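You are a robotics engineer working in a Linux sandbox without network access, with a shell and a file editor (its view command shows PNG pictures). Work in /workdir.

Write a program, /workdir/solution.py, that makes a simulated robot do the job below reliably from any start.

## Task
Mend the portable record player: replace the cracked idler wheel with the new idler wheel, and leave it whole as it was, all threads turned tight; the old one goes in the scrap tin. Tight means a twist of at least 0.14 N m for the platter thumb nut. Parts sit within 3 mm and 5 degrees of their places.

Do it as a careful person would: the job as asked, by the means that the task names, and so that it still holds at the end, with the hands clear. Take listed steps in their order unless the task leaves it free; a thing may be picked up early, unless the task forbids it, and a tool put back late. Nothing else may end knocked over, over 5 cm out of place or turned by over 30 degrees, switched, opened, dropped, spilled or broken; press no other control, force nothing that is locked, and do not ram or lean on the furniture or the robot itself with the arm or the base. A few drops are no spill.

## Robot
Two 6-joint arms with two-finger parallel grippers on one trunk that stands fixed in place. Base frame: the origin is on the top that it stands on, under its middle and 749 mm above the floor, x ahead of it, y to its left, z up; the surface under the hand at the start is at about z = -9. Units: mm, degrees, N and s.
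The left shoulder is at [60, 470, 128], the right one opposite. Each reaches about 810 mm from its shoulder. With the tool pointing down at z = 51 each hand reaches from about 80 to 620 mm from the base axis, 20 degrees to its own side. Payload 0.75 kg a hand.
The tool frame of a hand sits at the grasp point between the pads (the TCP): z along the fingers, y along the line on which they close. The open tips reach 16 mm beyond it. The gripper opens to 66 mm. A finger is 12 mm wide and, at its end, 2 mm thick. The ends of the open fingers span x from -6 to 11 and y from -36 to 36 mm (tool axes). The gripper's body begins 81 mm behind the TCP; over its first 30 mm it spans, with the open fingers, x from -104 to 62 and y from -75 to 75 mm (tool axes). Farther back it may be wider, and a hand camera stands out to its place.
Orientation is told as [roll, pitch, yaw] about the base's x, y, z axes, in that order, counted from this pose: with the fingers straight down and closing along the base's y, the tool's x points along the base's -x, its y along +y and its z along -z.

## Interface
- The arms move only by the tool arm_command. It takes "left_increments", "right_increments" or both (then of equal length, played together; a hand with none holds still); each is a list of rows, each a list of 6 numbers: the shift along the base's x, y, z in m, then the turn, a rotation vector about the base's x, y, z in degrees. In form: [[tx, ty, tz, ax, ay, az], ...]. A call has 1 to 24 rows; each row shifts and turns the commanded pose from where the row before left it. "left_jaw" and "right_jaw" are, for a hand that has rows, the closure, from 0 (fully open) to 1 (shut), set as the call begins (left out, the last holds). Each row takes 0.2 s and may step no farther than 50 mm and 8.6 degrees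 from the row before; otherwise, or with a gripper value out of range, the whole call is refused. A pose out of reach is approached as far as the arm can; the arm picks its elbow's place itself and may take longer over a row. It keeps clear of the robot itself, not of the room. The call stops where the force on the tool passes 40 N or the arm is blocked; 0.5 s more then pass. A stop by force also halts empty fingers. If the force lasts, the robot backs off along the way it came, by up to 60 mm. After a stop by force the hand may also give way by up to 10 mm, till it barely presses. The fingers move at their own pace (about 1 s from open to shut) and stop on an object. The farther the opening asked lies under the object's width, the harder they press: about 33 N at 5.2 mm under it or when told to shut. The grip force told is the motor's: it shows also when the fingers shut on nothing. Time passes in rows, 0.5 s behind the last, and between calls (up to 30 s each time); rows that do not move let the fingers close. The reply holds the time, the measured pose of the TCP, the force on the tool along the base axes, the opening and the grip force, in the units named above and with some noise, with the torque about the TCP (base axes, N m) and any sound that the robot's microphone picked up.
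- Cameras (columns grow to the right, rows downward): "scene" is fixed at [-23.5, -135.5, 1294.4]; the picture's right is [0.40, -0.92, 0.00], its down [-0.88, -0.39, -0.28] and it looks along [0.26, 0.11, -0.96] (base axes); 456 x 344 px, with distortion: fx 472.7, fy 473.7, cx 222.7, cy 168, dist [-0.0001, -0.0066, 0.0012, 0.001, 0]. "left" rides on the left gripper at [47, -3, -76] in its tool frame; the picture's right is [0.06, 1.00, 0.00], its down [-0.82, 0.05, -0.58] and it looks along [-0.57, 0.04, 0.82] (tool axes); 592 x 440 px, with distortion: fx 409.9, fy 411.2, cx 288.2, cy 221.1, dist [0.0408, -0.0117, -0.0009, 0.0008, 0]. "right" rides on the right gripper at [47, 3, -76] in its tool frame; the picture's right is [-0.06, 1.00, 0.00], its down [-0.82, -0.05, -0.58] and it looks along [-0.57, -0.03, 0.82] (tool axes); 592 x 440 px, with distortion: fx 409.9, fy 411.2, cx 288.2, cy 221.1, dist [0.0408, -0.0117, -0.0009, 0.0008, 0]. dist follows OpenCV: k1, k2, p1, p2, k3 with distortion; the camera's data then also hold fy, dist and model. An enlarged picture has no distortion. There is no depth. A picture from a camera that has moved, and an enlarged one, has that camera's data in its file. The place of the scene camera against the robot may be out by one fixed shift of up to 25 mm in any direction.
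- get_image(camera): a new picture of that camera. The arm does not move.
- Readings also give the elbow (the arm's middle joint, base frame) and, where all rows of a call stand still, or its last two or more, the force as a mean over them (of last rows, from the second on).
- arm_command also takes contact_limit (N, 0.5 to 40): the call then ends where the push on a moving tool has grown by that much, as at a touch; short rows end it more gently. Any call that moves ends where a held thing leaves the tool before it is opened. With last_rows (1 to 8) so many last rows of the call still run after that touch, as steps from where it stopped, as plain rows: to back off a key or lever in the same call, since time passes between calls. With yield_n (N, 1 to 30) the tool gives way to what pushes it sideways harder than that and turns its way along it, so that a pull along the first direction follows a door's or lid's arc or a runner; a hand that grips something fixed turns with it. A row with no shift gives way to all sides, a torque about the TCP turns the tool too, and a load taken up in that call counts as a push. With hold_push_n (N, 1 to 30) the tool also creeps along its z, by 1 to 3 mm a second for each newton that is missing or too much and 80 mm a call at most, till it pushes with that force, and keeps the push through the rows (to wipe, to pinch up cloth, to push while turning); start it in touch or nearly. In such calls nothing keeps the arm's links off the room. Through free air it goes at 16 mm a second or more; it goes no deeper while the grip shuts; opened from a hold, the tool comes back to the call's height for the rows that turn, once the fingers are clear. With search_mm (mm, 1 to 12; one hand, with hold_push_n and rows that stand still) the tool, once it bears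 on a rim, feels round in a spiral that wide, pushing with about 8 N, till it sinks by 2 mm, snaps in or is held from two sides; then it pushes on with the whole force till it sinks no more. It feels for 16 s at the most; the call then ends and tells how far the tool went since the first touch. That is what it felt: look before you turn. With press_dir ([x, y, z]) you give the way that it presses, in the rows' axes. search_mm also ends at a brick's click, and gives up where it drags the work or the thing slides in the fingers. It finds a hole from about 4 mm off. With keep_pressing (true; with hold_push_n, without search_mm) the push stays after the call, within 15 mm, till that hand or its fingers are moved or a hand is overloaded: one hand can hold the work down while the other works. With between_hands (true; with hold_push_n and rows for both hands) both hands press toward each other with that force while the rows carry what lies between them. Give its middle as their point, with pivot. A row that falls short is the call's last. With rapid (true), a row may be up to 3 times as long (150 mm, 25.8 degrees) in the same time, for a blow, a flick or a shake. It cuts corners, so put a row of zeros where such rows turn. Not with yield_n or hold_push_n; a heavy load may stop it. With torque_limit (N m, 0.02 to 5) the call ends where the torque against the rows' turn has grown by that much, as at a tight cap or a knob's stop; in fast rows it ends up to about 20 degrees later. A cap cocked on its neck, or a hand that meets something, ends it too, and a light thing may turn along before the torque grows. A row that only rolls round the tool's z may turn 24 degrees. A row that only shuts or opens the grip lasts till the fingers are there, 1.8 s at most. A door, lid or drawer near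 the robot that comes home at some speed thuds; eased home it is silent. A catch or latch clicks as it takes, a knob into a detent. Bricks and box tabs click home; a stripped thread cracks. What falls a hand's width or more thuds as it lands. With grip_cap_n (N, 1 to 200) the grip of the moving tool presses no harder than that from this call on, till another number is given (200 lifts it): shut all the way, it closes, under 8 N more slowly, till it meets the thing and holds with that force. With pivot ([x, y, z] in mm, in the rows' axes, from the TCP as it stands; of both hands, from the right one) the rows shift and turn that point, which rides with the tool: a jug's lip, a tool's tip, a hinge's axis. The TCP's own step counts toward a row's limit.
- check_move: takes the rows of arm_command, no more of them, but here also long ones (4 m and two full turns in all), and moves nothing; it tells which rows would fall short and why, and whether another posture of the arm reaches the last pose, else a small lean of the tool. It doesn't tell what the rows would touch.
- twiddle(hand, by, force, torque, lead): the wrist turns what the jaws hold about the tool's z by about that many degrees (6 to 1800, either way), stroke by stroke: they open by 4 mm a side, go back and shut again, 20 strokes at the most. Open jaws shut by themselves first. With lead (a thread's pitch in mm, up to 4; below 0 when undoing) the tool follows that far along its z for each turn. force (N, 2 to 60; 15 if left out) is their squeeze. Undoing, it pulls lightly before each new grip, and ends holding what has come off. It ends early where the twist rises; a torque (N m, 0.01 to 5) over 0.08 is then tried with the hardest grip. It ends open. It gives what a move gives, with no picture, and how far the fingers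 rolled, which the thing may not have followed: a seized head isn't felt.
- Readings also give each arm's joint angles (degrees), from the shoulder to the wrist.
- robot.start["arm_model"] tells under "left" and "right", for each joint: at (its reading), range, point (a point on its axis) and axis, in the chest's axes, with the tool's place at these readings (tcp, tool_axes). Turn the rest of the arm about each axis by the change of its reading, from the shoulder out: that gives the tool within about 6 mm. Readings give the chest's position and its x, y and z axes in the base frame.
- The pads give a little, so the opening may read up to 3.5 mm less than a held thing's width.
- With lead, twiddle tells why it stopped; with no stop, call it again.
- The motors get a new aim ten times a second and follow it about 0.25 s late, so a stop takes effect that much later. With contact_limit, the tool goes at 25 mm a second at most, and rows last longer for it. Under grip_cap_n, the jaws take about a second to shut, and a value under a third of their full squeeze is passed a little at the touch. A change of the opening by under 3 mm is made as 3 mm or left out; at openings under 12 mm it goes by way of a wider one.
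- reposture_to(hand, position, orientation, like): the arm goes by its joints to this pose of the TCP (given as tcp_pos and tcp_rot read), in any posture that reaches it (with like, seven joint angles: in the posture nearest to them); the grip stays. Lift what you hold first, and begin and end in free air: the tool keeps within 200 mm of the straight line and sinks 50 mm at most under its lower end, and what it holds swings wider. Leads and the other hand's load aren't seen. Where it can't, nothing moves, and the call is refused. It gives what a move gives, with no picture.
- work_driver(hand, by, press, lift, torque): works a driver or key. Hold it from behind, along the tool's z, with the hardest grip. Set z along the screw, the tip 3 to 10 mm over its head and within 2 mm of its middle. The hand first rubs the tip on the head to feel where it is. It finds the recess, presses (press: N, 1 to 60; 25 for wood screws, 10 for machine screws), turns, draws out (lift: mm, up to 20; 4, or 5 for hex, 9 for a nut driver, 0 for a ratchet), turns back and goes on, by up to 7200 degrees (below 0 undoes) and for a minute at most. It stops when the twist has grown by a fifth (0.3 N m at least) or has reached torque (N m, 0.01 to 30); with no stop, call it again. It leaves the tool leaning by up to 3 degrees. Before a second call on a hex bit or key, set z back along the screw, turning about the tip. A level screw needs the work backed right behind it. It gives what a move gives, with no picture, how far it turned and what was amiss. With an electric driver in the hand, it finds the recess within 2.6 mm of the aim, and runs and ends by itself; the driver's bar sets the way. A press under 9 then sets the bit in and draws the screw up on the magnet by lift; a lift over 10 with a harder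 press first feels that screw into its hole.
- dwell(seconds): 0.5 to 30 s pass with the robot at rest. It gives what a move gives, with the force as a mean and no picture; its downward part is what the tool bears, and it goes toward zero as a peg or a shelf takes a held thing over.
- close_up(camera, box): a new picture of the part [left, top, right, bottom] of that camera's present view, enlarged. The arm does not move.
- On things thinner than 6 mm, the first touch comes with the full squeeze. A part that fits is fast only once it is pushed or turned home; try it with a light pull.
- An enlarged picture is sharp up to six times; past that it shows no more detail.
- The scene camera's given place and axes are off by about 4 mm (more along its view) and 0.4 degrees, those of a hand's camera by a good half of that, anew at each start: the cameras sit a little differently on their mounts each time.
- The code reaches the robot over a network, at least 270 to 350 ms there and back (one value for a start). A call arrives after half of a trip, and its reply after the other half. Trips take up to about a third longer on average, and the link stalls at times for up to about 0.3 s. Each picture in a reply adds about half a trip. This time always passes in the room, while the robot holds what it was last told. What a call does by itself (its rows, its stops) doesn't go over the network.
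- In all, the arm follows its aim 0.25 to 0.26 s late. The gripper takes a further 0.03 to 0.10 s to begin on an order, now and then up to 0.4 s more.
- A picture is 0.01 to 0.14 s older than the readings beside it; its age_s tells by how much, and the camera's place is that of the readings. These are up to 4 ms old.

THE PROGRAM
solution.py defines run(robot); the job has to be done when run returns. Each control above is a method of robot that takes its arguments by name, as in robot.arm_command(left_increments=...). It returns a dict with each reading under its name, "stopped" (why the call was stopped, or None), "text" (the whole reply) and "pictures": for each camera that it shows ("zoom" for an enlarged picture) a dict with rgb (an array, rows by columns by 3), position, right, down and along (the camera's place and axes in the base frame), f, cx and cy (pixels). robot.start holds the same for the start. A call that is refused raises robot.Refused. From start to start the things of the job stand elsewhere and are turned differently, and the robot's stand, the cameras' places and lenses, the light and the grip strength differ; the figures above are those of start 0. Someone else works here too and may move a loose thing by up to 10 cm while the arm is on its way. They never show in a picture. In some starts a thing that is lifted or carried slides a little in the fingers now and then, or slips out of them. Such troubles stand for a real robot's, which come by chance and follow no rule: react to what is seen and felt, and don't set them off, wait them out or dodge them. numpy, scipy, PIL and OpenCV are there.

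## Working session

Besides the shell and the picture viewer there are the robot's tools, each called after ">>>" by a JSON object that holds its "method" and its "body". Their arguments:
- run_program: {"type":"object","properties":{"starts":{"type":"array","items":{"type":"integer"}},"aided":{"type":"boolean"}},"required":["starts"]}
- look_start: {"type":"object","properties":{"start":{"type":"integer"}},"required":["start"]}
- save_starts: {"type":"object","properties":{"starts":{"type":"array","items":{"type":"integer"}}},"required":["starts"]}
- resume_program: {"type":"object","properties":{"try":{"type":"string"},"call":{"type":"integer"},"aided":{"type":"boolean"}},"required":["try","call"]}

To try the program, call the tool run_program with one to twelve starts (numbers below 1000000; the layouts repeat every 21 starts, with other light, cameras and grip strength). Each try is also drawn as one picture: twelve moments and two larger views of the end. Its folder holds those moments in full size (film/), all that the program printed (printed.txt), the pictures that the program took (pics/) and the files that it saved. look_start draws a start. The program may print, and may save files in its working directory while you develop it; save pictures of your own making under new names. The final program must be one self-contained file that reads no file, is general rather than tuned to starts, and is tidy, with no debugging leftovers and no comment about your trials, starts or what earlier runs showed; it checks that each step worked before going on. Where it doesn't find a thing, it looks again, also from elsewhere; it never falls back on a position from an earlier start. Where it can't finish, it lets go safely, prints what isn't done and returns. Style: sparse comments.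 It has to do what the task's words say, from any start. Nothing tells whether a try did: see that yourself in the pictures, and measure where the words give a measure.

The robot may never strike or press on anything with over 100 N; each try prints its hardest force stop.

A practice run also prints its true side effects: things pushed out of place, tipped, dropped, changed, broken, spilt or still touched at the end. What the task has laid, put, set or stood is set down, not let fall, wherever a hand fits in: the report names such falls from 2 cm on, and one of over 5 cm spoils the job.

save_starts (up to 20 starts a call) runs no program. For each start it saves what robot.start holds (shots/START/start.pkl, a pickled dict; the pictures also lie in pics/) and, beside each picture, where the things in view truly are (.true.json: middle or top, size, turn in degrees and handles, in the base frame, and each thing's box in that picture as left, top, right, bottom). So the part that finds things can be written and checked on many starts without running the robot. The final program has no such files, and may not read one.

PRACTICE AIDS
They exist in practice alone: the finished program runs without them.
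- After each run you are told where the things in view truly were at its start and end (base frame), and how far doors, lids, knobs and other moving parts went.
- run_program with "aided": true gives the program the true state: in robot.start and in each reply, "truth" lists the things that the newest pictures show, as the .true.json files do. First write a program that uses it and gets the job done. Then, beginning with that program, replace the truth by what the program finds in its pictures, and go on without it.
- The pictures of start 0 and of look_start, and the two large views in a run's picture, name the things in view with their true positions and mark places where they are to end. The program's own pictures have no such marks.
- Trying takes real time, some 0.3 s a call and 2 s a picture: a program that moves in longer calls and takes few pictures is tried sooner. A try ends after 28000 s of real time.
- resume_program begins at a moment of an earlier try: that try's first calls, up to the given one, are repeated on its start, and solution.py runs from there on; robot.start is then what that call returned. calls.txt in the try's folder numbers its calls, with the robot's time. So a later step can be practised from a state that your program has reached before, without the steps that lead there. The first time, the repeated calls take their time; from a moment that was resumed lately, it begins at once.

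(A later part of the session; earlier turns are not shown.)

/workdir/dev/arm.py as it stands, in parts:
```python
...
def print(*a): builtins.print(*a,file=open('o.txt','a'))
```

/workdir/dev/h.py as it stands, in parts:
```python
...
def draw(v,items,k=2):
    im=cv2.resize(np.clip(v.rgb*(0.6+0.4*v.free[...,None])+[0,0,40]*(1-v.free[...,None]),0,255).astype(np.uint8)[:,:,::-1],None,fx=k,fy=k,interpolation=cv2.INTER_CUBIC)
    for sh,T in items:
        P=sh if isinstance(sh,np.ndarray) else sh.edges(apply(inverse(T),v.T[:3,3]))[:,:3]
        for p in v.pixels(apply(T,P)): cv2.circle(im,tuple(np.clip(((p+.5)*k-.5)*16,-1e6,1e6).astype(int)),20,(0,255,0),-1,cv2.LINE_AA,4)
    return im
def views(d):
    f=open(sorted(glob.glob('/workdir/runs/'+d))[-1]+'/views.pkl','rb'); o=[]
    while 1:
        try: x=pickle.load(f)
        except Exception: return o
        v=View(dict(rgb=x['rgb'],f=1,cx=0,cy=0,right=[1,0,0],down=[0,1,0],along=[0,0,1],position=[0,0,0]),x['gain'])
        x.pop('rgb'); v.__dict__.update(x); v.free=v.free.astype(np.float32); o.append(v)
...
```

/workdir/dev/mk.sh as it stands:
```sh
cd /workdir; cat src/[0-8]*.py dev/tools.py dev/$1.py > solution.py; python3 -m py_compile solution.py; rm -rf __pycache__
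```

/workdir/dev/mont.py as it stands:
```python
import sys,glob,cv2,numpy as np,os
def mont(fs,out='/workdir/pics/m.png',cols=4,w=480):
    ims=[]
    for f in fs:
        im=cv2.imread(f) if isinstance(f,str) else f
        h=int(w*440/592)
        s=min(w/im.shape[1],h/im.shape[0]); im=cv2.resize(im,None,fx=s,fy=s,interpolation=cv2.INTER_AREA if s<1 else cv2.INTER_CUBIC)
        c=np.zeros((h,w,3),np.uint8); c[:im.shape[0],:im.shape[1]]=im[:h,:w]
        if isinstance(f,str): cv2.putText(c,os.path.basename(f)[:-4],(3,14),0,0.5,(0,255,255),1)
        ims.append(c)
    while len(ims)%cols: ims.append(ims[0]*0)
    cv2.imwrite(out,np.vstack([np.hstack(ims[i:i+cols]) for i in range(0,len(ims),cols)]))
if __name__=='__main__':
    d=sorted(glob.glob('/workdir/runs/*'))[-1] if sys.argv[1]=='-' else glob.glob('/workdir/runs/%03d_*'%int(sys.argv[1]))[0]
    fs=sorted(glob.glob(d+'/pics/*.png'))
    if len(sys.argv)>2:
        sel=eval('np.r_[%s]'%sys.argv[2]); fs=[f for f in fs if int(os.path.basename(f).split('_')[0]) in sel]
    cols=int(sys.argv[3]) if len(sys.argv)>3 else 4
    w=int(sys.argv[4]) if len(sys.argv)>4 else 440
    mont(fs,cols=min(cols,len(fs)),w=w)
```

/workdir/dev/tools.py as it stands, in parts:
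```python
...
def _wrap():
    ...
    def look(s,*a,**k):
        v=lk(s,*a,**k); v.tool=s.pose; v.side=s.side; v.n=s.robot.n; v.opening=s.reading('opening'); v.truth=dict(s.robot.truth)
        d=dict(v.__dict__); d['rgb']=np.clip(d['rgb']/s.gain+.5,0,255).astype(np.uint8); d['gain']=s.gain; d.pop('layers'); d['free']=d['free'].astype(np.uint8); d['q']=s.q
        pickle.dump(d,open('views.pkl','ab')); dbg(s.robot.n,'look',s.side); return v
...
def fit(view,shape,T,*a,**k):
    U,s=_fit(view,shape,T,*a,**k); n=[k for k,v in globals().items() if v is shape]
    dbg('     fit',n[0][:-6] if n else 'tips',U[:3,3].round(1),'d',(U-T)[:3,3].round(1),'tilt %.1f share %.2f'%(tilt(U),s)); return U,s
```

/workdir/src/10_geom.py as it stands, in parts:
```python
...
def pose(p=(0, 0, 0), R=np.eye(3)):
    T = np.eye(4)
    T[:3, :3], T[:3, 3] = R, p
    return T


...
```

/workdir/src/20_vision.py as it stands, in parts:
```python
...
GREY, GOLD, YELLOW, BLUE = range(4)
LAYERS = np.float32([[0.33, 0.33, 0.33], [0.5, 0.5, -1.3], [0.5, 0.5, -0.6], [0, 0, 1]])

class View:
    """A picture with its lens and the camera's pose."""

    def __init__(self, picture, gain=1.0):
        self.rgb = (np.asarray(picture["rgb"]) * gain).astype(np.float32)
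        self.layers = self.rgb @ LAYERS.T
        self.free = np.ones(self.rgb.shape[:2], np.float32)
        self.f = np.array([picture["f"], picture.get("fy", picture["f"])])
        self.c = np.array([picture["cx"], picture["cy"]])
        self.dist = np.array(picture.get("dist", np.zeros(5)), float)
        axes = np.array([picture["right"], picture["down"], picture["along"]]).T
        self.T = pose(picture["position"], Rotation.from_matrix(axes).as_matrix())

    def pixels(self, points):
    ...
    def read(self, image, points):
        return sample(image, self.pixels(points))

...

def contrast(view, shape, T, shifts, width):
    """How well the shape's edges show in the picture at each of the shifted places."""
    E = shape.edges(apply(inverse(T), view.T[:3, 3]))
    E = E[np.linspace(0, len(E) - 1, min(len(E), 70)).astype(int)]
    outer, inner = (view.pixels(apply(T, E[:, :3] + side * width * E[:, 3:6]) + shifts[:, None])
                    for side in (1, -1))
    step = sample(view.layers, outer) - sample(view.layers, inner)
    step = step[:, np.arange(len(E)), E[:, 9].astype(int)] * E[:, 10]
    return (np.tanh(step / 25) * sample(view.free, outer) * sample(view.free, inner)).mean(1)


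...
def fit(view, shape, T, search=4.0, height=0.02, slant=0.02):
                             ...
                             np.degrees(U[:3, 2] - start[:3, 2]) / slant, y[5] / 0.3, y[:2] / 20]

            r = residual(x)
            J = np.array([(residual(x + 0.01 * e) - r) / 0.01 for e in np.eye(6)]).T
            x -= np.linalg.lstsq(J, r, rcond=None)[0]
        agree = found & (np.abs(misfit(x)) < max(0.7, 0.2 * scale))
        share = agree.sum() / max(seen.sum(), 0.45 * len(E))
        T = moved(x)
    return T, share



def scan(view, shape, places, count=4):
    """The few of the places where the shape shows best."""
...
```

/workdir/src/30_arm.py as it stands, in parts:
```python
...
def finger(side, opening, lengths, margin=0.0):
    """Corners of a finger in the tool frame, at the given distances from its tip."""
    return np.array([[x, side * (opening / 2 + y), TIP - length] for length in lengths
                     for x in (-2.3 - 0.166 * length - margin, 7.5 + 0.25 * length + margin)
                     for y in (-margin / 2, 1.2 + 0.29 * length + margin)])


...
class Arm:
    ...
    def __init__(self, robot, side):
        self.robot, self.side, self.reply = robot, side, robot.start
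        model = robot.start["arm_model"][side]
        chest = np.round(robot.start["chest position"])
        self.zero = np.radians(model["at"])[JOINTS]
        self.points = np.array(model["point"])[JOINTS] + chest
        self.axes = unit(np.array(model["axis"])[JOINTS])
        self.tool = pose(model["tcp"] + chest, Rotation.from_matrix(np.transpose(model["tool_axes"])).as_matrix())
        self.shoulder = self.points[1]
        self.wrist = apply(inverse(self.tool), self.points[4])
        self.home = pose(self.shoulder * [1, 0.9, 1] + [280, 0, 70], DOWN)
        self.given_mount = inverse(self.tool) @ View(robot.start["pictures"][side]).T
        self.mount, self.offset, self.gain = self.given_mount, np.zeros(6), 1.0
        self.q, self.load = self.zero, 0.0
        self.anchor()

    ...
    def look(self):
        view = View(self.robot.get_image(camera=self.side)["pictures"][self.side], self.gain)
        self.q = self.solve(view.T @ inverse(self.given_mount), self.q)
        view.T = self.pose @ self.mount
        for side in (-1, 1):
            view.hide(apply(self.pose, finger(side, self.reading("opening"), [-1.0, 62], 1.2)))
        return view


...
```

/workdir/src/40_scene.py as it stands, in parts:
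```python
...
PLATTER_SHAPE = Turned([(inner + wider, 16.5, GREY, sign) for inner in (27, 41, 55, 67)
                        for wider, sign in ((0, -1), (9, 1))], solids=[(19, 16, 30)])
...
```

```bash
cd /workdir && for s in 1 9 19; do echo == $s; tail -n 8 runs/019_start$s/o.txt | cut -c1-220; done; echo; for s in 2 4 8; do echo == $s; grep -v '^     fit' runs/019_start$s/o.txt | tail -n 45 | cut -c1-200; done
```

```text
== 1
3 look left
     fit PLATTER [377.4   7.   74. ] d [-3.6  0.   6. ] tilt 1.7 share 0.98
4 l 14 6.3 [338.  421.5 197.1] err [-2.  -1.5 -0.9] [-0.2  0.  -0.1] qe [-0.4  -1.37 -0.33 -0.01 -0.11 -0.35] [11.8, -2.7, 4.7] -0.01 66.1 0.0
5 r 10 9.3 [327.3 -66.9 251.3] err [-1.7 -1.1 -0.8] [-0.3  0.3 -0.1] qe [ 0.12 -0.04 -1.13  0.1   0.18 -0.39] [-11.7, -17.5, -12.1] -0.06 66.1 0.0
6 look right
== 9
10 l 8 21.1 [339.2  -2.8 163.7] err [-0.3  0.2  0.9] [-0.2  0.2  0. ] qe [-0.08 -2.53  0.04 -0.13 -0.25 -0.13] [8.3, -14.9, 2.6] -0.01 65.9 0.0
11 look left
     fit PLATTER [ 405.4 -115.7   58. ] d [ 15.8 -27.9   0.8] tilt 1.3 share 0.21
12 l 8 26.3 [385.7  -7.  163.3] err [-1.7  1.4 -2.3] [0.2 0.1 0.1] qe [-0.26  0.23 -1.9   0.29  0.83 -0.37] [-12.3, 15.6, -6.8] 0.03 65.9 0.1
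13 look left
     fit PLATTER [386.7 -81.8  65.4] d [-2.9  6.1  8.2] tilt 1.0 share 0.11
14 l 7 31.3 [363.7 -42.2 133.1] err [ 1.2 -0.2 -2.9] [0.3 0.2 0. ] qe [ 0.27 -0.77 -0.2  -0.22 -0.52  0.32] [-11.1, 18.0, -3.1] -0.01 65.9 0.1
15 look left
== 19
16 l 13 31.1 [353.3  13.9 154.6] err [-0.5  0.8 -1.1] [ 0.3  0.3 -0.2] qe [ 0.2  -0.35 -0.66 -0.29  0.02  0.51] [-11.5, 17.7, -6.7] -0.06 65.9 0.1
17 look left
     fit PLATTER [374.  -18.1  67.1] d [ 0.1 -0.   0.2] tilt 0.1 share 0.99
18 look left
     fit tips [1.  0.5 0.3] d [1.  0.5 0.3] tilt 0.0 share 0.74
19 l 15 36.2 [338.6 422.1 199.6] err [-1.4 -0.9  1.6] [-0.1  0.1 -0.3] qe [-0.33 -1.44  0.23  0.11 -0.06 -0.05] [10.0, -2.0, 1.9] 0.01 65.9 0.1
20 r 13 39.7 [328.  -86.9 245.8] err [ 0.4 -1.8 -1.4] [-0.2  0.2 -0.3] qe [ 0.34 -0.1  -1.18 -0.17  0.38 -0.37] [-10.9, -14.5, -10.2] -0.04 65.9 0.0
21 look right

== 2
19 l 12 37.9 [313.7 136.7 184.7] err [ 0.7  1.  -1.1] [ 0.3  0.  -0.1] qe [ 0.28 -0.33 -0.76 -0.1  -0.32  0.47] [-7.9, 11.7, -4.8] 0.08 65.9 0.1
20 look left
21 l 14 42.4 [302.7 233.4 175.2] err [ 0.1 -0.1  1.8] [-0.3 -0.3  0.2] qe [-0.23 -1.65  0.16  0.32 -0.21 -0.55] [6.6, -9.1, 4.2] 0.01 65.9 0.1
22 look left
23 l 14 46.9 [400.6 226.8 184.1] err [-2.   0.6 -1.2] [ 0.   0.3 -0. ] qe [-0.19 -0.07 -1.15  0.08  0.34 -0.22] [-12.8, 7.4, -6.4] 0.04 65.9 0.1
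24 look left
25 l 15 51.6 [349.4 188.2 157.6] err [-0.3  0.  -1.3] [-0.1 -0.1 -0. ] qe [ 0.15 -2.03 -0.27 -0.22  0.19  0.24] [10.2, -8.5, 2.1] 0.01 65.9 0.0
26 look left
27 look left
KEEP s 27
>> platter [-0.86 -0.84  0.16] yaw -1.0000000000000284
>> left [-1.01 -0.08 -0.08  2.39  0.65 -3.17] [-2.71  0.35  0.38] [1.07 1.01 0.93]
>> right [-1.43 -0.28 -0.3   2.86  2.77  5.96] [-1.68  0.44  1.43] [1.27 1.21 1.08]
28 l 2 55.2 [348.9 187.7 149.9] err [-0.5 -0.1  0.2] [-0.2 -0.3  0.1] qe [ 0.02  0.04 -0.21 -0.08  0.12 -0.1 ] [0.9, -0.4, 4.0] 0.01 65.9 0.1
29 l 1 56.3 [349.1 187.8 148.7]  qe [-0.05 -0.05  0.07  0.02 -0.28 -0.19] [0.8, -2.1, 5.3] -0.02 65.9 0.1
30 l 1 57.3 [349.2 187.4 147. ]  qe [-0.11 -0.21  0.36  0.01 -0.6  -0.24] [2.1, -1.0, 4.8] 0.01 65.9 0.0
31 l 1 58.4 [349.2 187.5 144.5]  qe [-0.15 -0.24  0.31  0.01 -0.51 -0.2 ] [1.8, -0.9, 5.7] 0.0 65.9 0.1
32 l 1 59.4 [348.9 187.7 142.1]  qe [-0.2  -0.22  0.19  0.01 -0.42 -0.28] [1.5, -2.0, 6.5] 0.0 65.9 0.0
33 l 1 60.5 [349.2 187.5 140.5]  qe [-0.23 -0.24  0.3   0.02 -0.51 -0.32] [2.7, -2.5, 5.5] 0.05 65.9 0.0
34 l 1 61.5 [349.9 187.8 139.5]  qe [-0.17 -0.31  0.42  0.02 -0.56 -0.37] [1.7, -1.3, 5.3] 0.04 65.9 0.0
35 l 2 62.7 [348.9 188.9 142.6] err [-1.   1.2 -1.9] [ 0.3  0.3 -0.1] qe [-0.15 -2.2  -0.95 -0.01  0.26 -0.19] [-1.7, 1.1, -7.4] 0.0 65.9 0.0
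36 l 1 63.7 [348.8 189.2 145.2]  qe [-0.13 -2.06 -1.03 -0.01  0.3  -0.16] [-1.0, 0.5, -7.4] -0.02 65.9 0.0
37 l 1 64.7 [348.3 190.  147.6]  qe [-0.09 -1.89 -1.19 -0.01  0.29 -0.11] [-0.2, -0.2, -6.4] -0.06 65.9 0.0
38 l 9 67.4 [338.9 420.6 201. ] err [-1.1 -2.4  3. ] [-0.1 -0.1 -0.6] qe [-0.63 -1.43  0.45  0.11 -0.15 -0.14] [11.0, -2.7, 2.9] -0.04 65.9 0.1
39 r 7 69.6 [ 286.9 -317.2  202.1] err [ 0.7 -3.2  0.9] [-0.3 -0.  -0.1] qe [ 0.61 -0.08 -0.63  0.06 -0.02  0.04] [-6.1, -5.6, -5.8] -0.01 65.9 0.0
40 look right
>> wheel True [-3.68  1.57 -1.24]
>> tin True (array([5.  , 1.  , 0.16]), np.float64(1.0))
41 r 5 72.3 [ 280.  -252.9  113. ] err [-2.5 -2.7 -0. ] [ 0.1 -0.1 -0.2] qe [ 0.22  0.48 -0.68  0.17 -0.09 -0.4 ] [-0.3, -0.2, 6.3] -0.05 65.9 0.0
42 look right
>> wheel True [-4.1  -0.14 -0.6 ]
>> tin False False
43 r 3 74.5 [ 296.8 -238.8   64.9] err [-1.5 -4.3  1.9] [ 0.2 -0.1 -0.1] qe [ 0.2   0.75 -1.53  0.15 -0.2   0.06] [-7.8, -6.6, 1.1] 0.0 65.9 0.0
44 look right
>> wheel True [-4.26 -0.29 -0.08]
>> tin False False
45 r 2 76.5 [ 295.7 -239.3   58.1] err [-1.7 -0.8  2. ] [ 0.4 -0.2 -0.2] qe [ 0.19  0.5  -0.39  0.01 -0.08 -0.05] [1.2, 0.6, 5.2] 0.0 65.9 0.0
46 r 1 77.5 [ 296.3 -239.    53.7]  qe [ 0.18  0.2  -0.56 -0.07  0.19  0.07] [-2.8, -3.4, 2.6] -0.02 65.9 0.0
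47 r 1 78.6 [ 296.  -239.4   50.6]  qe [ 0.09  0.   -0.53  0.03 -0.14 -0.08] [-3.5, -4.5, 2.9] -0.03 65.9 0.1
48 r 1 79.6 [ 296.5 -238.9   48.3]  qe [ 0.03  0.04 -0.65  0.04 -0.06 -0.17] [-4.4, -5.0, 2.9] -0.02 65.9 0.1
49 r 1 80.6 [ 296.8 -238.6   47. ]  qe [-0.02  0.15 -0.64  0.05 -0.18 -0.23] [-4.2, -6.0, 2.5] -0.01 65.9 0.1
50 r 1 81.7 [ 297.2 -238.1   45.6]  qe [-0.07  0.13 -0.66  0.05 -0.03 -0.29] [-3.7, -3.0, 3.3] -0.04 65.9 0.2
51 r 2 82.8 [ 296.9 -238.5   49.4] err [-0.3 -0.3 -1.2] [0.  0.2 0. ] qe [ 0.   -2.03 -0.76 -0.1   0.42 -0.1 ] [-0.1, 1.0, -8.6] 0.04 65.9 0.0
52 r 1 83.9 [ 296.6 -238.7   52.2]  qe [-0.01 -1.93 -0.72 -0.1   0.19 -0.08] [-1.0, 1.0, -8.0] 0.05 65.9 0.1
53 r 1 84.9 [ 296.4 -238.7   54.9]  qe [-0.02 -1.84 -0.68 -0.12  0.06 -0.06] [0.7, 0.9, -7.7] 0.03 65.9 0.0
== 4
19 l 14 38.9 [287.3 117.2 186.8] err [ 0.3 -0.6 -0.1] [-0.4 -0.   0.1] qe [ 0.24 -0.14 -0.81 -0.37  0.12  0.13] [-4.1, 9.5, -1.8] 0.04 66.0 0.0
20 look left
21 l 14 43.5 [283.5 216.2 177.7] err [-0.3  0.6  2. ] [-0.2 -0.1 -0.1] qe [-0.09 -1.54  0.19  0.08 -0.46 -0.03] [6.1, -8.3, 3.0] -0.01 66.0 0.1
22 look left
23 l 14 48.1 [378.3 201.5 185.9] err [-2.   0.6 -0.9] [ 0.2 -0.1  0.1] qe [-0.36  0.09 -1.27  0.4   0.57 -0.55] [-10.1, 7.4, -4.6] 0.01 66.0 0.1
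24 look left
25 l 15 53.0 [326.5 167.2 161. ] err [-0.  -0.1  0.7] [-0.2 -0.2 -0. ] qe [ 0.15 -1.9   0.01 -0.19 -0.07  0.27] [8.6, -9.0, 1.5] -0.01 66.0 0.1
26 look left
27 look left
KEEP s 27
>> platter [ 8.36 -2.51 -1.1 ] yaw 1.4210854715202004e-14
>> left [-0.57 -0.07  0.11  2.24 -2.83  0.38] [ 1.82  1.15 -3.4 ] [1.16 1.21 1.15]
>> right [ 0.    0.3   0.13 -1.58 -1.14  1.33] [-0.31  0.6   0.19] [1.86 1.75 1.47]
28 l 2 56.7 [326.  167.4 153.4] err [-0.7  0.3  0.5] [-0.1 -0.2  0.1] qe [ 0.13  0.02 -0.12 -0.19 -0.11 -0.02] [1.6, -1.6, 4.6] 0.02 66.0 0.1
29 l 1 57.8 [326.7 167.1 151.9]  qe [ 0.14  0.02 -0.02 -0.19 -0.2   0.08] [1.3, -0.6, 5.3] 0.01 66.0 0.0
30 l 1 58.8 [326.  167.4 149.7]  qe [ 0.1   0.07 -0.13 -0.18 -0.24  0.02] [1.2, -1.3, 5.2] 0.01 66.0 0.1
31 l 1 59.9 [326.7 167.1 147.6]  qe [ 0.1   0.04 -0.11 -0.18 -0.23  0.02] [1.9, -2.0, 4.0] 0.01 66.0 0.1
32 l 1 60.9 [326.7 166.5 145.6]  qe [ 0.05 -0.03 -0.01 -0.18 -0.26 -0.05] [1.0, -1.5, 6.1] -0.01 66.0 0.0
33 l 1 62.0 [326.9 166.5 142.9]  qe [ 0.03 -0.14 -0.01 -0.18 -0.16 -0.09] [1.7, -0.9, 4.7] -0.01 66.0 0.0
34 l 2 63.3 [326.  167.3 147.7] err [-0.8  0.8 -0.1] [ 0.1  0.1 -0. ] qe [ 0.02 -2.04 -0.78 -0.18  0.15 -0.06] [0.3, -0.4, -6.6] 0.0 66.0 0.0
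35 l 1 64.4 [325.6 167.6 148.9]  qe [-0.   -1.98 -1.01 -0.18  0.33 -0.07] [0.8, -0.9, -6.1] -0.02 66.0 0.0
36 l 1 65.4 [326.2 167.3 151.1]  qe [ 0.04 -2.09 -0.82 -0.18  0.25 -0.01] [0.2, -0.7, -7.6] 0.01 66.0 0.0
37 l 10 68.3 [338.5 421.9 199.9] err [-1.5 -1.1  1.9] [ 0.3 -0.3 -0.4] qe [-0.65 -1.22 -0.71  0.09  0.15 -0.36] [6.2, -2.2, -3.3] 0.01 66.0 0.0
38 r 8 70.8 [ 287.4 -315.9  201.1] err [ 0.5 -2.4 -0.8] [-0.2  0.1  0. ] qe [ 0.57 -0.24 -0.82 -0.07  0.22  0.15] [-7.9, -5.4, -5.9] -0.04 66.0 0.1
39 look right
>> wheel False False
>> tin False False
40 r 4 73.5 [ 269.3 -206.7  116. ] err [ 0.2 -0.5  1. ] [ 0.2  0.3 -0.1] qe [ 0.43 -0.15 -0.57 -0.13 -0.52  0.06] [-5.6, -8.1, -2.4] 0.04 66.0 0.1
41 look right
>> wheel False False
>> tin False False
42 r 2 75.8 [ 282.1 -189.9   67. ] err [-0.8 -1.2  2. ] [-0.2  0.   0.2] qe [ 0.14  0.11  0.12 -0.09 -0.72  0.4 ] [2.4, 1.3, 5.7] -0.03 66.0 0.1
43 look right
>> wheel False False
>> tin False False
44 r 1 77.7 [ 282.1 -190.1   60. ] err [-0.2 -0.3  1.7] [ 0.  -0.1 -0. ] qe [ 0.17  0.03  0.14 -0.11 -0.48  0.47] [2.8, 2.6, 4.8] -0.01 66.0 0.2
45 r 1 78.8 [ 281.9 -190.2   57.7]  qe [ 0.16  0.08  0.01 -0.12 -0.4   0.48] [2.5, 2.2, 5.1] -0.03 66.0 0.0
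46 r 1 79.8 [ 282.3 -189.4   54.7]  qe [ 0.13 -0.16  0.11 -0.12 -0.37  0.46] [2.3, 2.3, 5.2] -0.05 66.0 0.0
47 r 1 80.9 [ 282.4 -189.    53.6]  qe [ 0.08 -0.1   0.23 -0.13 -0.44  0.42] [2.4, 2.9, 5.6] 0.0 66.0 0.1
48 r 1 82.0 [ 282.1 -189.    52.3]  qe [ 0.01 -0.08  0.36 -0.14 -0.59  0.36] [1.8, 2.0, 4.9] -0.02 66.0 0.1
49 r 1 83.1 [ 281.6 -190.    49. ]  qe [-0.02 -0.15  0.17 -0.14 -0.43  0.34] [0.9, 2.7, 5.2] -0.04 66.0 0.1
50 r 1 84.2 [ 281.5 -189.6   47.7]  qe [-0.12 -0.15  0.1  -0.15 -0.36  0.25] [1.3, 2.3, 5.1] -0.05 66.0 0.1
51 r 2 85.5 [ 281.2 -191.3   51.9] err [-0.3 -1.7 -0.8] [-0.3  0.2 -0. ] qe [-0.   -2.02 -0.75 -0.12  0.06  0.33] [-0.6, -1.1, -8.0] 0.01 66.0 0.0
52 r 1 86.5 [ 281.2 -191.4   54.6]  qe [ 0.06 -1.93 -0.7  -0.23 -0.09  0.44] [-2.4, -0.8, -7.5] -0.01 66.0 0.2
53 r 1 87.6 [ 281.3 -191.    56.9]  qe [ 0.04 -1.91 -0.66 -0.22 -0.04  0.4 ] [0.6, 0.0, -6.7] 0.03 66.0 0.0
== 8
19 l 15 46.1 [309.1   1.9 190.6] err [ 0.9 -1.7 -0.3] [-0.1 -0.3 -0.4] qe [ 0.1  -0.56 -0.21  0.01 -0.2   0.6 ] [-9.6, 18.0, -6.8] -0.09 66.0 0.1
20 look left
21 l 15 50.8 [320.3  97.4 179.8] err [ 0.2 -0.1  0.2] [0.1 0.3 0.2] qe [-0.1  -2.45  0.45  0.06 -0.68 -0.36] [7.0, -11.3, 2.4] -0.01 66.0 0.1
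22 look left
23 l 14 55.4 [413.8  76.4 189.4] err [ 0.4  1.4 -1.2] [0.2 0.4 0.1] qe [ 0.03 -0.42 -0.6   0.   -0.01 -0.22] [-14.6, 13.1, -7.6] 0.09 66.0 0.1
24 look left
25 l 14 59.9 [358.8  43.3 163.4] err [ 1.4 -0.9 -1.7] [-0.2  0.   0. ] qe [ 0.29 -0.46  0.19 -0.34  0.07  0.36] [0.9, -0.3, 5.1] -0.02 66.0 0.0
26 look left
27 look left
KEEP s 27
>> platter [ 3.32 -4.3  -0.32] yaw -0.4999999999999858
>> left [ 1.42  0.3  -0.3  -1.53 -2.43  0.83] [-2.08  0.8   0.51] [0.92 0.86 0.74]
>> right [-0.19 -0.1   0.32 -1.34  0.31  1.01] [0.74 2.34 0.74] [1.11 1.07 0.94]
28 l 2 63.3 [359.   42.8 156.2] err [ 0.3 -0.3  1.5] [-0.  -0.1 -0. ] qe [ 0.17 -2.59  0.52 -0.04 -0.53  0.1 ] [12.8, -15.9, 4.4] -0.01 66.0 0.0
29 l 1 64.3 [358.9  42.8 153. ]  qe [ 0.17 -2.74  0.57 -0.04 -0.53  0.11] [12.6, -15.7, 4.4] 0.0 66.0 0.0
30 l 1 65.4 [358.4  43.3 149.6]  qe [ 0.15 -2.8   0.39 -0.04 -0.49  0.11] [12.3, -16.7, 4.9] -0.03 66.0 0.0
31 l 1 66.4 [358.4  43.2 148.3]  qe [ 0.14 -2.66  0.29 -0.04 -0.43  0.11] [12.5, -17.1, 4.7] -0.02 66.0 0.1
32 l 1 67.7 [358.8  42.6 147.5]  qe [ 0.12 -2.72  0.62 -0.04 -0.6   0.1 ] [13.0, -16.1, 4.0] -0.02 66.0 0.1
33 l 1 68.8 [358.4  43.1 143.7]  qe [ 0.11 -2.72  0.27 -0.04 -0.36  0.1 ] [12.7, -17.9, 4.6] -0.05 66.0 0.1
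34 l 1 69.8 [358.1  44.  148.8] err [-0.3  0.9  0.1] [0.1 0.1 0. ] qe [ 0.14 -2.59 -0.9  -0.04  0.3   0.11] [0.9, -0.8, -6.3] -0.02 66.0 0.0
35 l 1 70.9 [358.   43.9 150. ]  qe [ 0.12 -2.69 -0.89 -0.04  0.28  0.08] [0.5, -0.5, -6.0] -0.02 66.0 0.0
36 l 1 71.9 [358.2  43.7 152.8]  qe [ 0.13 -2.69 -0.74 -0.04  0.23  0.07] [-0.3, -1.3, -6.4] 0.04 66.0 0.0
37 l 14 75.7 [338.3 421.1 198.3] err [-1.7 -1.9  0.3] [-0.2  0.3 -0.1] qe [-0.46 -1.56  0.1  -0.05  0.01 -0.42] [10.6, -2.0, 1.4] 0.05 66.0 0.0
38 r 6 77.8 [ 286.9 -314.4  207.2] err [-1.  -1.6  0.5] [0.1 0.  0. ] qe [ 0.38  0.11 -0.88 -0.28  0.21  0.  ] [-7.2, -5.4, -6.4] -0.02 66.0 0.2
39 look right
>> wheel False False
>> tin False False
40 r 4 80.4 [ 268.6 -267.4  121.5] err [-0.3 -0.8  2.5] [ 0.2 -0.4  0.1] qe [ 0.16  0.37  0.   -0.06 -0.33 -0.24] [0.5, 1.6, 5.1] -0.08 66.0 0.1
41 look right
>> wheel True [ 0.78 -3.28 -2.15]
>> tin False False
42 r 2 82.5 [ 283.  -251.6   71.1] err [-1.8 -0.6  2.1] [ 0.3  0.1 -0.2] qe [-0.15  0.36 -0.12 -0.12 -0.49  0.21] [0.4, 2.1, 4.4] 0.02 66.0 0.1
43 look right
>> wheel True [ 0.41 -3.13 -1.62]
>> tin False False
44 r 1 84.3 [ 283.4 -251.5   63.6] err [ 0.1 -0.1  1.5] [ 0.1 -0.1 -0.1] qe [-0.12 -0.02  0.21 -0.15 -0.48  0.2 ] [1.3, 1.2, 4.7] 0.05 66.0 0.1
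45 r 1 85.4 [ 283.1 -251.8   61.3]  qe [-0.07  0.02  0.1  -0.15 -0.4   0.15] [-0.8, 1.2, 4.5] 0.04 66.0 0.1
46 r 1 86.5 [ 283.8 -251.7   59. ]  qe [ 0.03 -0.07  0.13 -0.16 -0.34  0.27] [1.2, 1.0, 5.1] 0.02 66.0 0.1
47 r 1 87.7 [ 283.8 -251.6   57.1]  qe [ 0.1  -0.09  0.18 -0.17 -0.36  0.35] [1.2, 1.9, 4.9] -0.01 66.0 0.0
48 r 1 88.7 [ 283.7 -251.9   54.8]  qe [ 0.2  -0.11  0.12 -0.18 -0.3   0.46] [1.9, 0.8, 5.2] 0.06 66.0 0.1
49 r 1 89.8 [ 283.5 -251.9   53.6]  qe [ 0.26 -0.04  0.23 -0.18 -0.57  0.53] [1.3, 0.6, 5.1] 0.07 66.0 0.1
50 r 1 90.9 [ 283.3 -251.2   51.2]  qe [ 0.21 -0.09  0.15 -0.19 -0.34  0.6 ] [1.5, 0.1, 5.7] 0.1 66.0 0.1
51 r 2 92.1 [ 281.7 -251.3   56.7] err [-1.5 -0.1  0.5] [-0.1 -0.1 -0.2] qe [-0.05 -1.56 -0.86 -0.04  0.27  0.02] [1.2, 0.1, -7.7] 0.05 66.0 0.0
52 r 1 93.2 [ 282.3 -250.8   58.6]  qe [-0.04 -1.65 -0.78 -0.03  0.37  0.03] [-1.2, 0.3, -8.1] 0.02 66.0 0.1
53 r 1 94.2 [ 281.9 -251.2   60.6]  qe [-0.05 -1.54 -0.91 -0.02  0.4   0.  ] [-0.4, -0.8, -7.6] 0.05 66.0 0.0
```

View /workdir/start0/pics/000_scene.png

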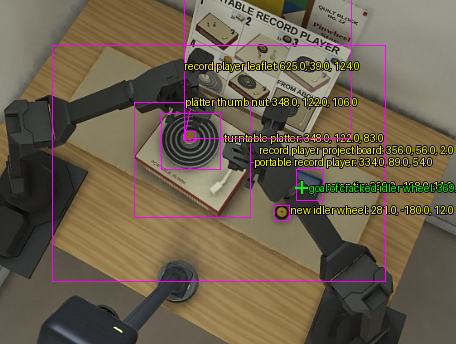

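```bash
cd /workdir && cut -c1-200 runs/019_start9/o.txt; ls runs/019_start9; tail -n 5 runs/019_start9/printed.txt; free -m; cat > /tmp/t.py <<'E'
exec(open('/workdir/dev/h.py').read())
import time,resource
vs=views('019_start1')
v=vs[-1]
t=time.time(); T,s=fit(v,PLATTER_SHAPE,pose([377.4,7,74]),60.,12.,6.); print(T[:3,3],s,time.time()-t,resource.getrusage(resource.RUSAGE_SELF).ru_maxrss/1e3)
E
python3 /tmp/t.py
```

```text
3 look left
4 look right
     fit PLATTER [389.6 -87.8  57.2] d [  2.6   4.2 -10.8] tilt 3.9 share 0.60
5 r 8 5.5 [ 338.6 -422.5  200.2] err [-1.4  0.5  2.2] [ 0.  -0.3  0. ] qe [-0.35  0.24  0.11 -0.05 -0.45 -0.44] [0.4, 0.7, 4.8] -0.03 65.9 0.2
6 l 17 9.7 [331.9  10.6 219.1] err [-0.9  2.3 -0.5] [ 0.5  0.5 -0.1] qe [ 0.3  -0.24 -0.68 -0.04 -0.38 -0.05] [-9.2, 16.2, -7.9] 0.03 65.9 0.1
7 look left
     fit PLATTER [367.5 -85.1  59.2] d [-22.1   2.8   2. ] tilt 1.4 share 0.10
8 l 7 16.0 [321.6 -48.7 167.2] err [ 0.6 -1.1  1.6] [-0.4 -0.3  0.1] qe [ 0.13 -0.12 -0.67 -0.04  0.11  0.12] [-0.2, 1.3, 2.9] 0.02 65.9 0.1
9 look left
     fit PLATTER [367.4 -45.2  53.6] d [-22.2  42.6  -3.6] tilt 4.1 share 0.06
10 l 8 21.1 [339.2  -2.8 163.7] err [-0.3  0.2  0.9] [-0.2  0.2  0. ] qe [-0.08 -2.53  0.04 -0.13 -0.25 -0.13] [8.3, -14.9, 2.6] -0.01 65.9 0.0
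11 look left
     fit PLATTER [ 405.4 -115.7   58. ] d [ 15.8 -27.9   0.8] tilt 1.3 share 0.21
12 l 8 26.3 [385.7  -7.  163.3] err [-1.7  1.4 -2.3] [0.2 0.1 0.1] qe [-0.26  0.23 -1.9   0.29  0.83 -0.37] [-12.3, 15.6, -6.8] 0.03 65.9 0.1
13 look left
     fit PLATTER [386.7 -81.8  65.4] d [-2.9  6.1  8.2] tilt 1.0 share 0.11
14 l 7 31.3 [363.7 -42.2 133.1] err [ 1.2 -0.2 -2.9] [0.3 0.2 0. ] qe [ 0.27 -0.77 -0.2  -0.22 -0.52  0.32] [-11.1, 18.0, -3.1] -0.01 65.9 0.1
15 look left
calls.txt
film
film.png
o.txt
pics
printed.txt
solution.py
views.pkl
               total        used        free      shared  buff/cache   available
Mem:            3984         326        3658          13         217        3658
Swap:              0           0           0
[375.69  -3.56  73.12] 0.9946949602122016 3.526331901550293 1858.864
```

```bash
cd /workdir && cat > /tmp/t.py <<'E'
exec(open('/workdir/dev/h.py').read())
vs=views('019_start9')
print([ (k,v['centre']) for k,v in vs[-1].truth.items()])
mont([draw(v,[(PLATTER_SHAPE,pose([389.6,-87.8,57.2]))],1) for v in vs[:6]],3,500)
E
python3 /tmp/t.py; cat dev/mont.py
```

```text
import sys,glob,cv2,numpy as np,os
def mont(fs,out='/workdir/pics/m.png',cols=4,w=480):
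    ims=[]
    for f in fs:
        im=cv2.imread(f) if isinstance(f,str) else f
        h=int(w*440/592)
        s=min(w/im.shape[1],h/im.shape[0]); im=cv2.resize(im,None,fx=s,fy=s,interpolation=cv2.INTER_AREA if s<1 else cv2.INTER_CUBIC)
        c=np.zeros((h,w,3),np.uint8); c[:im.shape[0],:im.shape[1]]=im[:h,:w]
        if isinstance(f,str): cv2.putText(c,os.path.basename(f)[:-4],(3,14),0,0.5,(0,255,255),1)
        ims.append(c)
    while len(ims)%cols: ims.append(ims[0]*0)
    cv2.imwrite(out,np.vstack([np.hstack(ims[i:i+cols]) for i in range(0,len(ims),cols)]))
if __name__=='__main__':
    d=sorted(glob.glob('/workdir/runs/*'))[-1] if sys.argv[1]=='-' else glob.glob('/workdir/runs/%03d_*'%int(sys.argv[1]))[0]
    fs=sorted(glob.glob(d+'/pics/*.png'))
    if len(sys.argv)>2:
        sel=eval('np.r_[%s]'%sys.argv[2]); fs=[f for f in fs if int(os.path.basename(f).split('_')[0]) in sel]
    cols=int(sys.argv[3]) if len(sys.argv)>3 else 4
    w=int(sys.argv[4]) if len(sys.argv)>4 else 440
    mont(fs,cols=min(cols,len(fs)),w=w)Traceback (most recent call last):
  File "/tmp/t.py", line 3, in <module>
    print([ (k,v['centre']) for k,v in vs[-1].truth.items()])
               ~^^^^^^^^^^
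KeyError: 'centre'
```

View /workdir/pics/m.png

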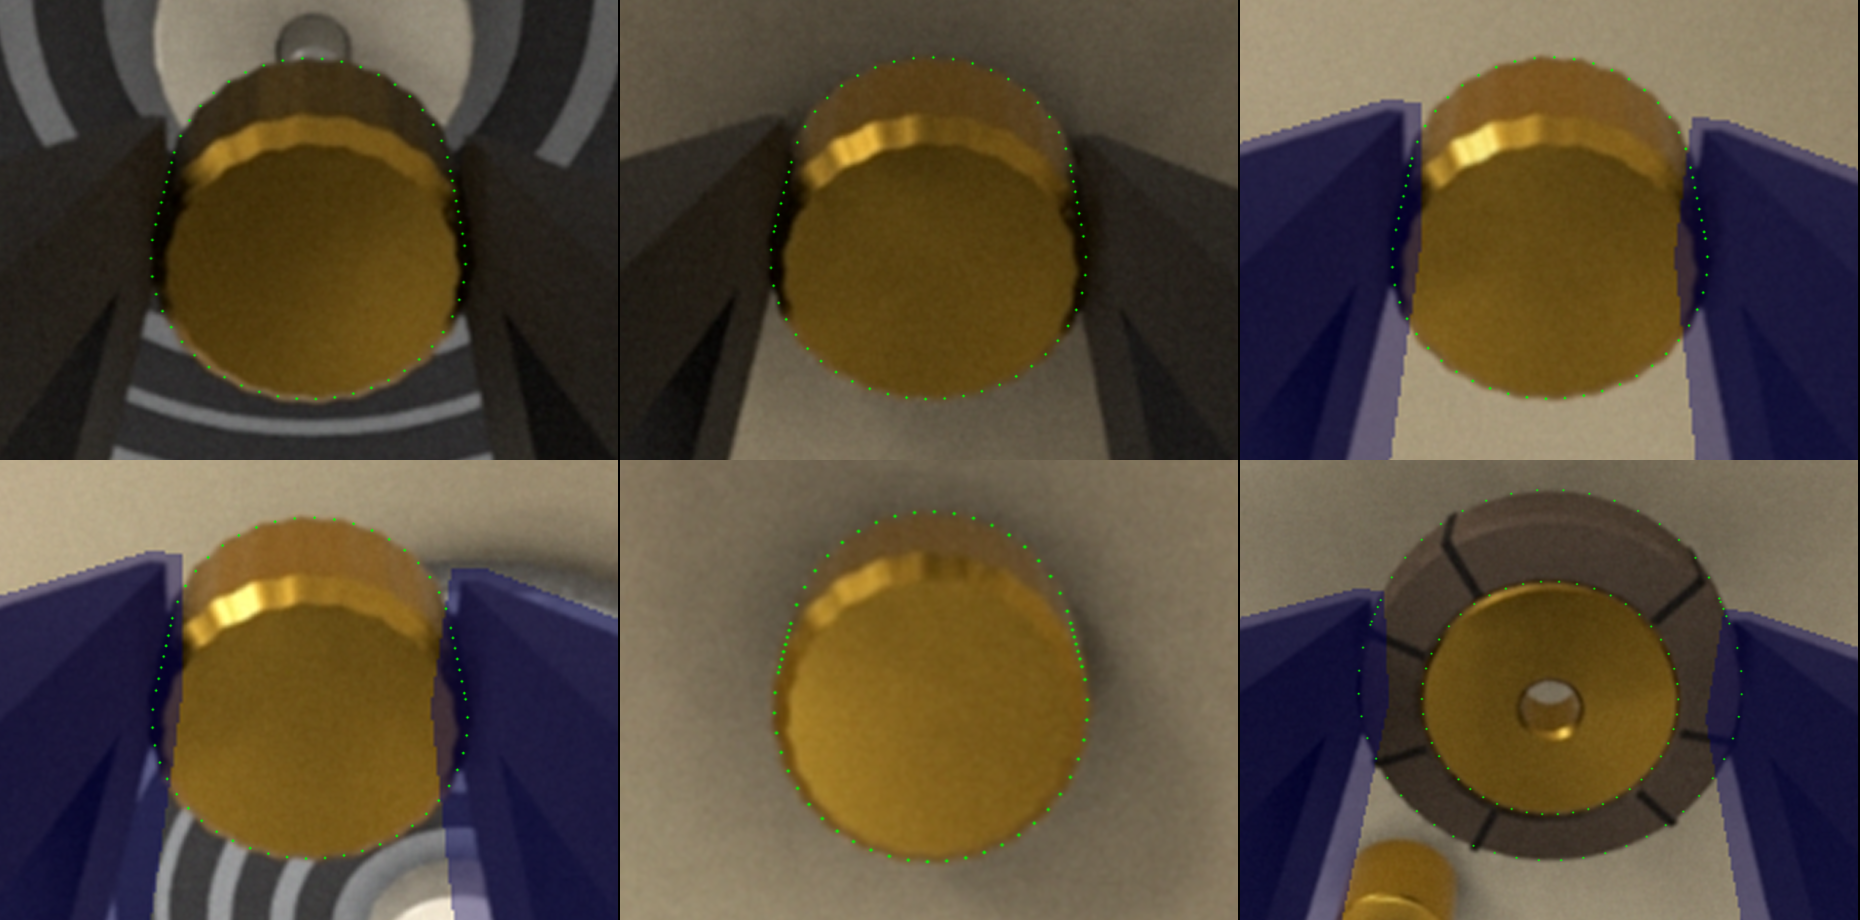

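```bash
cd /workdir && cat > /tmp/t.py <<'E'
exec(open('/workdir/dev/h.py').read())
vs=views('019_start9')
print([ (k,v.get('centre')) for k,v in vs[-1].truth.items()])
mont([draw(v,[(PLATTER_SHAPE,pose([389.6,-87.8,57.2]))],1) for v in vs[:6]],cols=3,w=450)
E
python3 /tmp/t.py
```

```text
[('portable record player', [373.0, -91.0, 63.0]), ('new idler wheel', [289.0, -297.0, 21.0]), ('turntable platter', [378.0, -56.0, 92.0]), ('platter thumb nut', [378.0, -56.0, 115.0]), ('phono scrap', None), ('scrap tin', [420.0, -348.0, 20.0]), ('record player project board', [369.0, -63.0, 11.0]), ('record player leaflet', [648.0, -132.0, 132.0])]
```

View /workdir/pics/m.png

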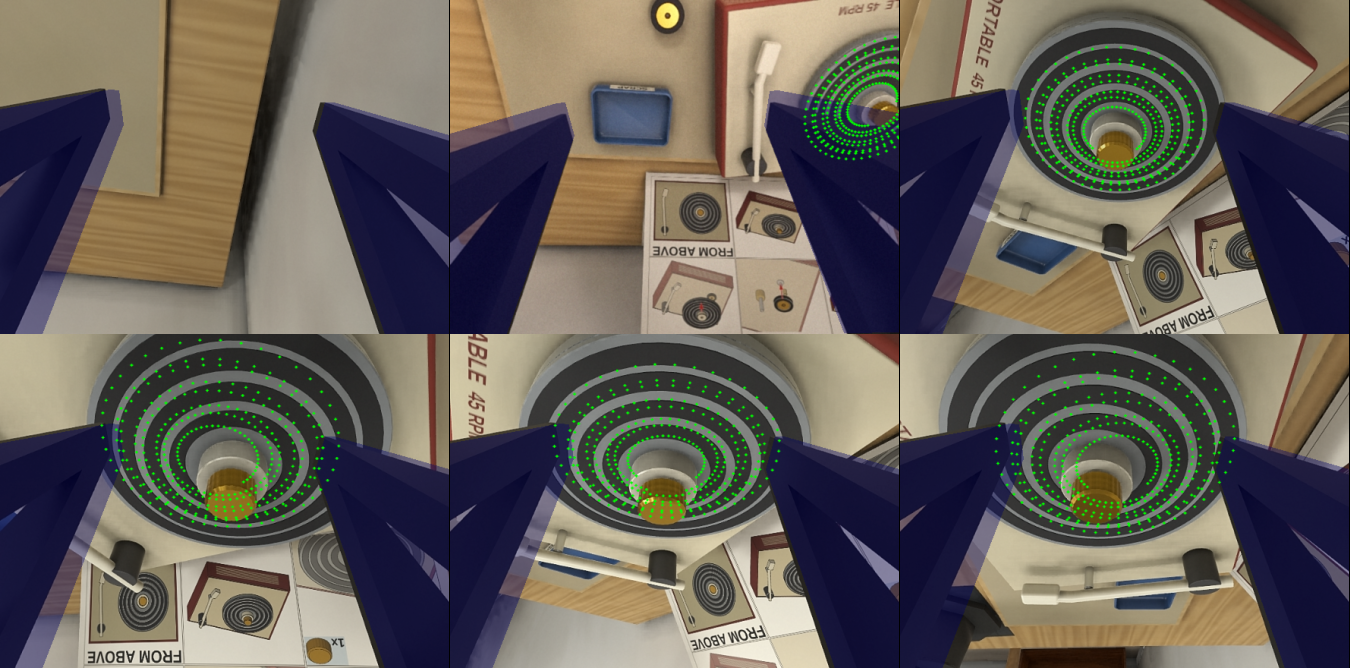

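```bash
cd /workdir && cat > /tmp/t.py <<'E'
exec(open('/workdir/dev/h.py').read())
ims=[]
for s in (2,4,8):
    vs=views('019_start%d'%s)
    ims+=[draw(v,[],1) for v in vs[-3:]]
mont(ims,cols=3,w=450)
E
python3 /tmp/t.py
```

```text
(no output)
```

View /workdir/pics/m.png

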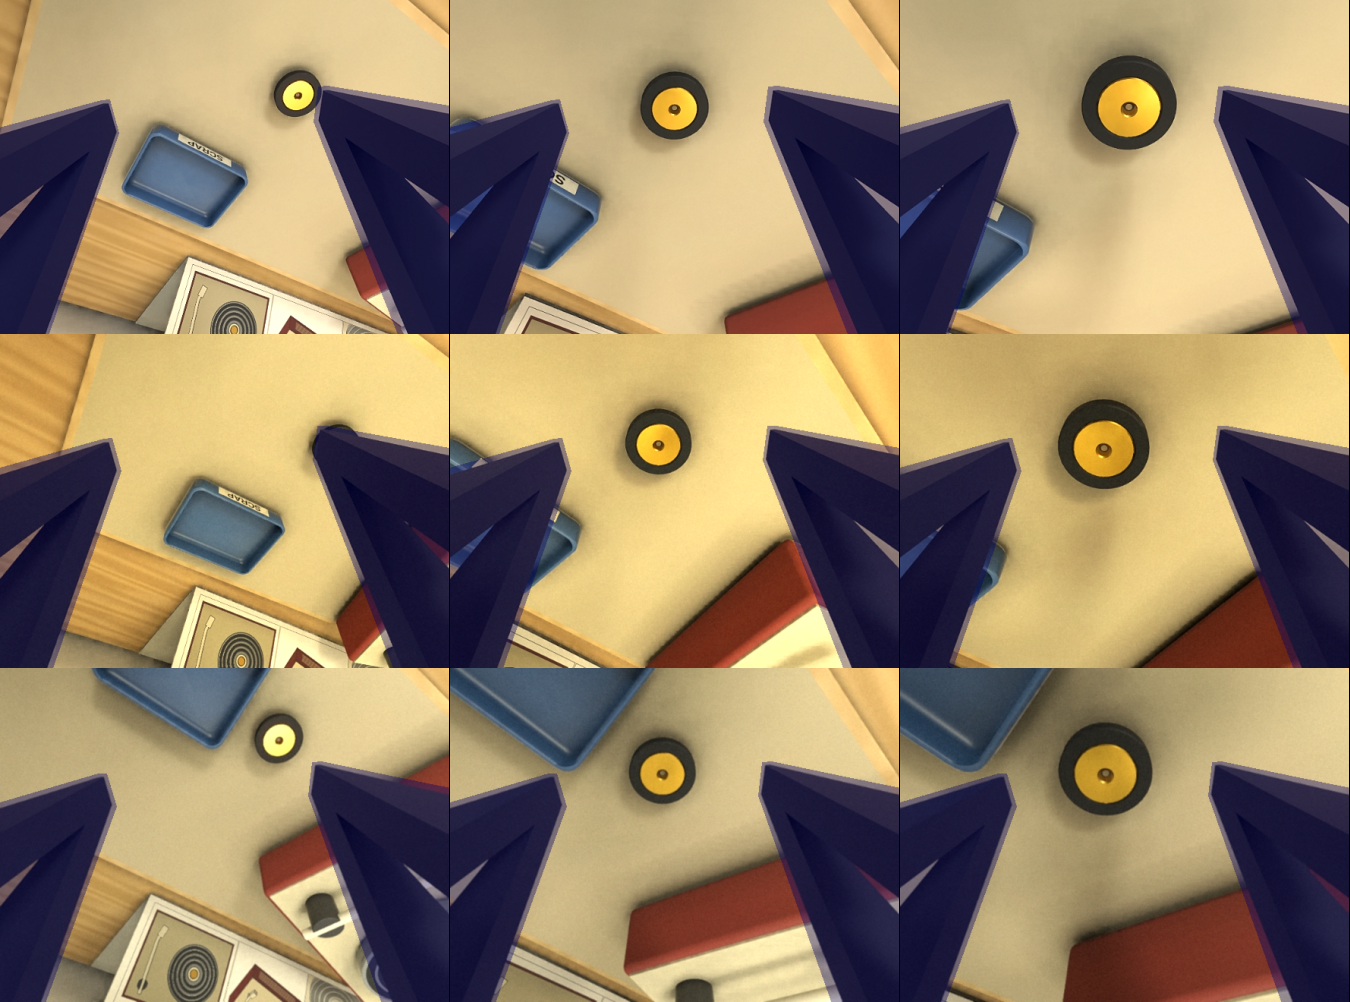

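```bash
cd /workdir && python3 - <<'E'
import re
p='src/20_vision.py'; s=open(p).read()
s=s.replace('''LAYERS = np''','''BEIGE = np.float32([185, 175, 140])
LAYERS = np''')
s=s.replace('''    """A picture with its lens and the camera's pose."""

    def __init__(self, picture, gain=1.0):
        self.rgb = (np.asarray(picture["rgb"]) * gain).astype(np.float32)
''','''    """A picture, balanced on its pale background, with its lens and the camera's pose."""

    def __init__(self, picture):
        rgb = np.float32(picture["rgb"])
        colours = rgb[::4, ::4].reshape(-1, 3)
        pale = colours[np.argsort(colours[:, 1:].sum(1))][int(0.75 * len(colours)):int(0.95 * len(colours))]
        self.rgb = rgb * BEIGE / np.maximum(np.median(pale, 0), 10)
''')
s=s.replace('''def contrast(view, shape, T, shifts, width):
    """How well the shape's edges show in the picture at each of the shifted places."""
''','''def contrast(view, shape, T, shifts, width):
    """How well the shape's edges show in the picture at each of the shifted places."""
    if len(shifts) > 4000:
        return np.concatenate([contrast(view, shape, T, half, width) for half in np.array_split(shifts, 2)])
''')
s=s.replace("    return T, share\n\n\n\n","    return T, share\n\n\n")
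open(p,'w').write(s)
p='src/30_arm.py'; s=open(p).read()
s=s.replace("self.mount, self.offset, self.gain = self.given_mount, np.zeros(6), 1.0","self.mount, self.offset = self.given_mount, np.zeros(6)")
s=s.replace('["pictures"][self.side], self.gain)','["pictures"][self.side])')
s=s.replace("(-2.3 - 0.166 * length - margin, 7.5 + 0.25","(-1.4 - 0.166 * length - margin, 8.4 + 0.25")
open(p,'w').write(s)
p='dev/h.py'; s=open(p).read()
s=s.replace(",x['gain'])",")")
open(p,'w').write(s)
p='dev/tools.py'; s=open(p).read()
s=s.replace("d['rgb']=np.clip(d['rgb']/s.gain+.5,0,255).astype(np.uint8); d['gain']=s.gain;","d['rgb']=s.robot.rgb;")
s=s.replace("s.n+=1\n","s.n+=1\n            for p in r.get('pictures',{}).values(): s.rgb=np.asarray(p['rgb'])\n")
open(p,'w').write(s)
E
cat > /tmp/t.py <<'E'
exec(open('/workdir/dev/h.py').read())
ims=[]
for s in (2,4,8):
    vs=views('019_start%d'%s)
    ims+=[draw(v,[],1) for v in vs[-3:]+[vs[-5]]]
mont(ims,cols=4,w=340)
E
python3 /tmp/t.py; ls runs
```

```text
002_start1
003_start13
004_start0
005_start0
006_start10
006_start3
007_start0
008_start0
009_start0
010_start0
011_start0
012_start0
013_start0
014_start0
015_start0
016_start0
017_start0
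019_start1
019_start19
019_start2
019_start4
019_start8
019_start9
```

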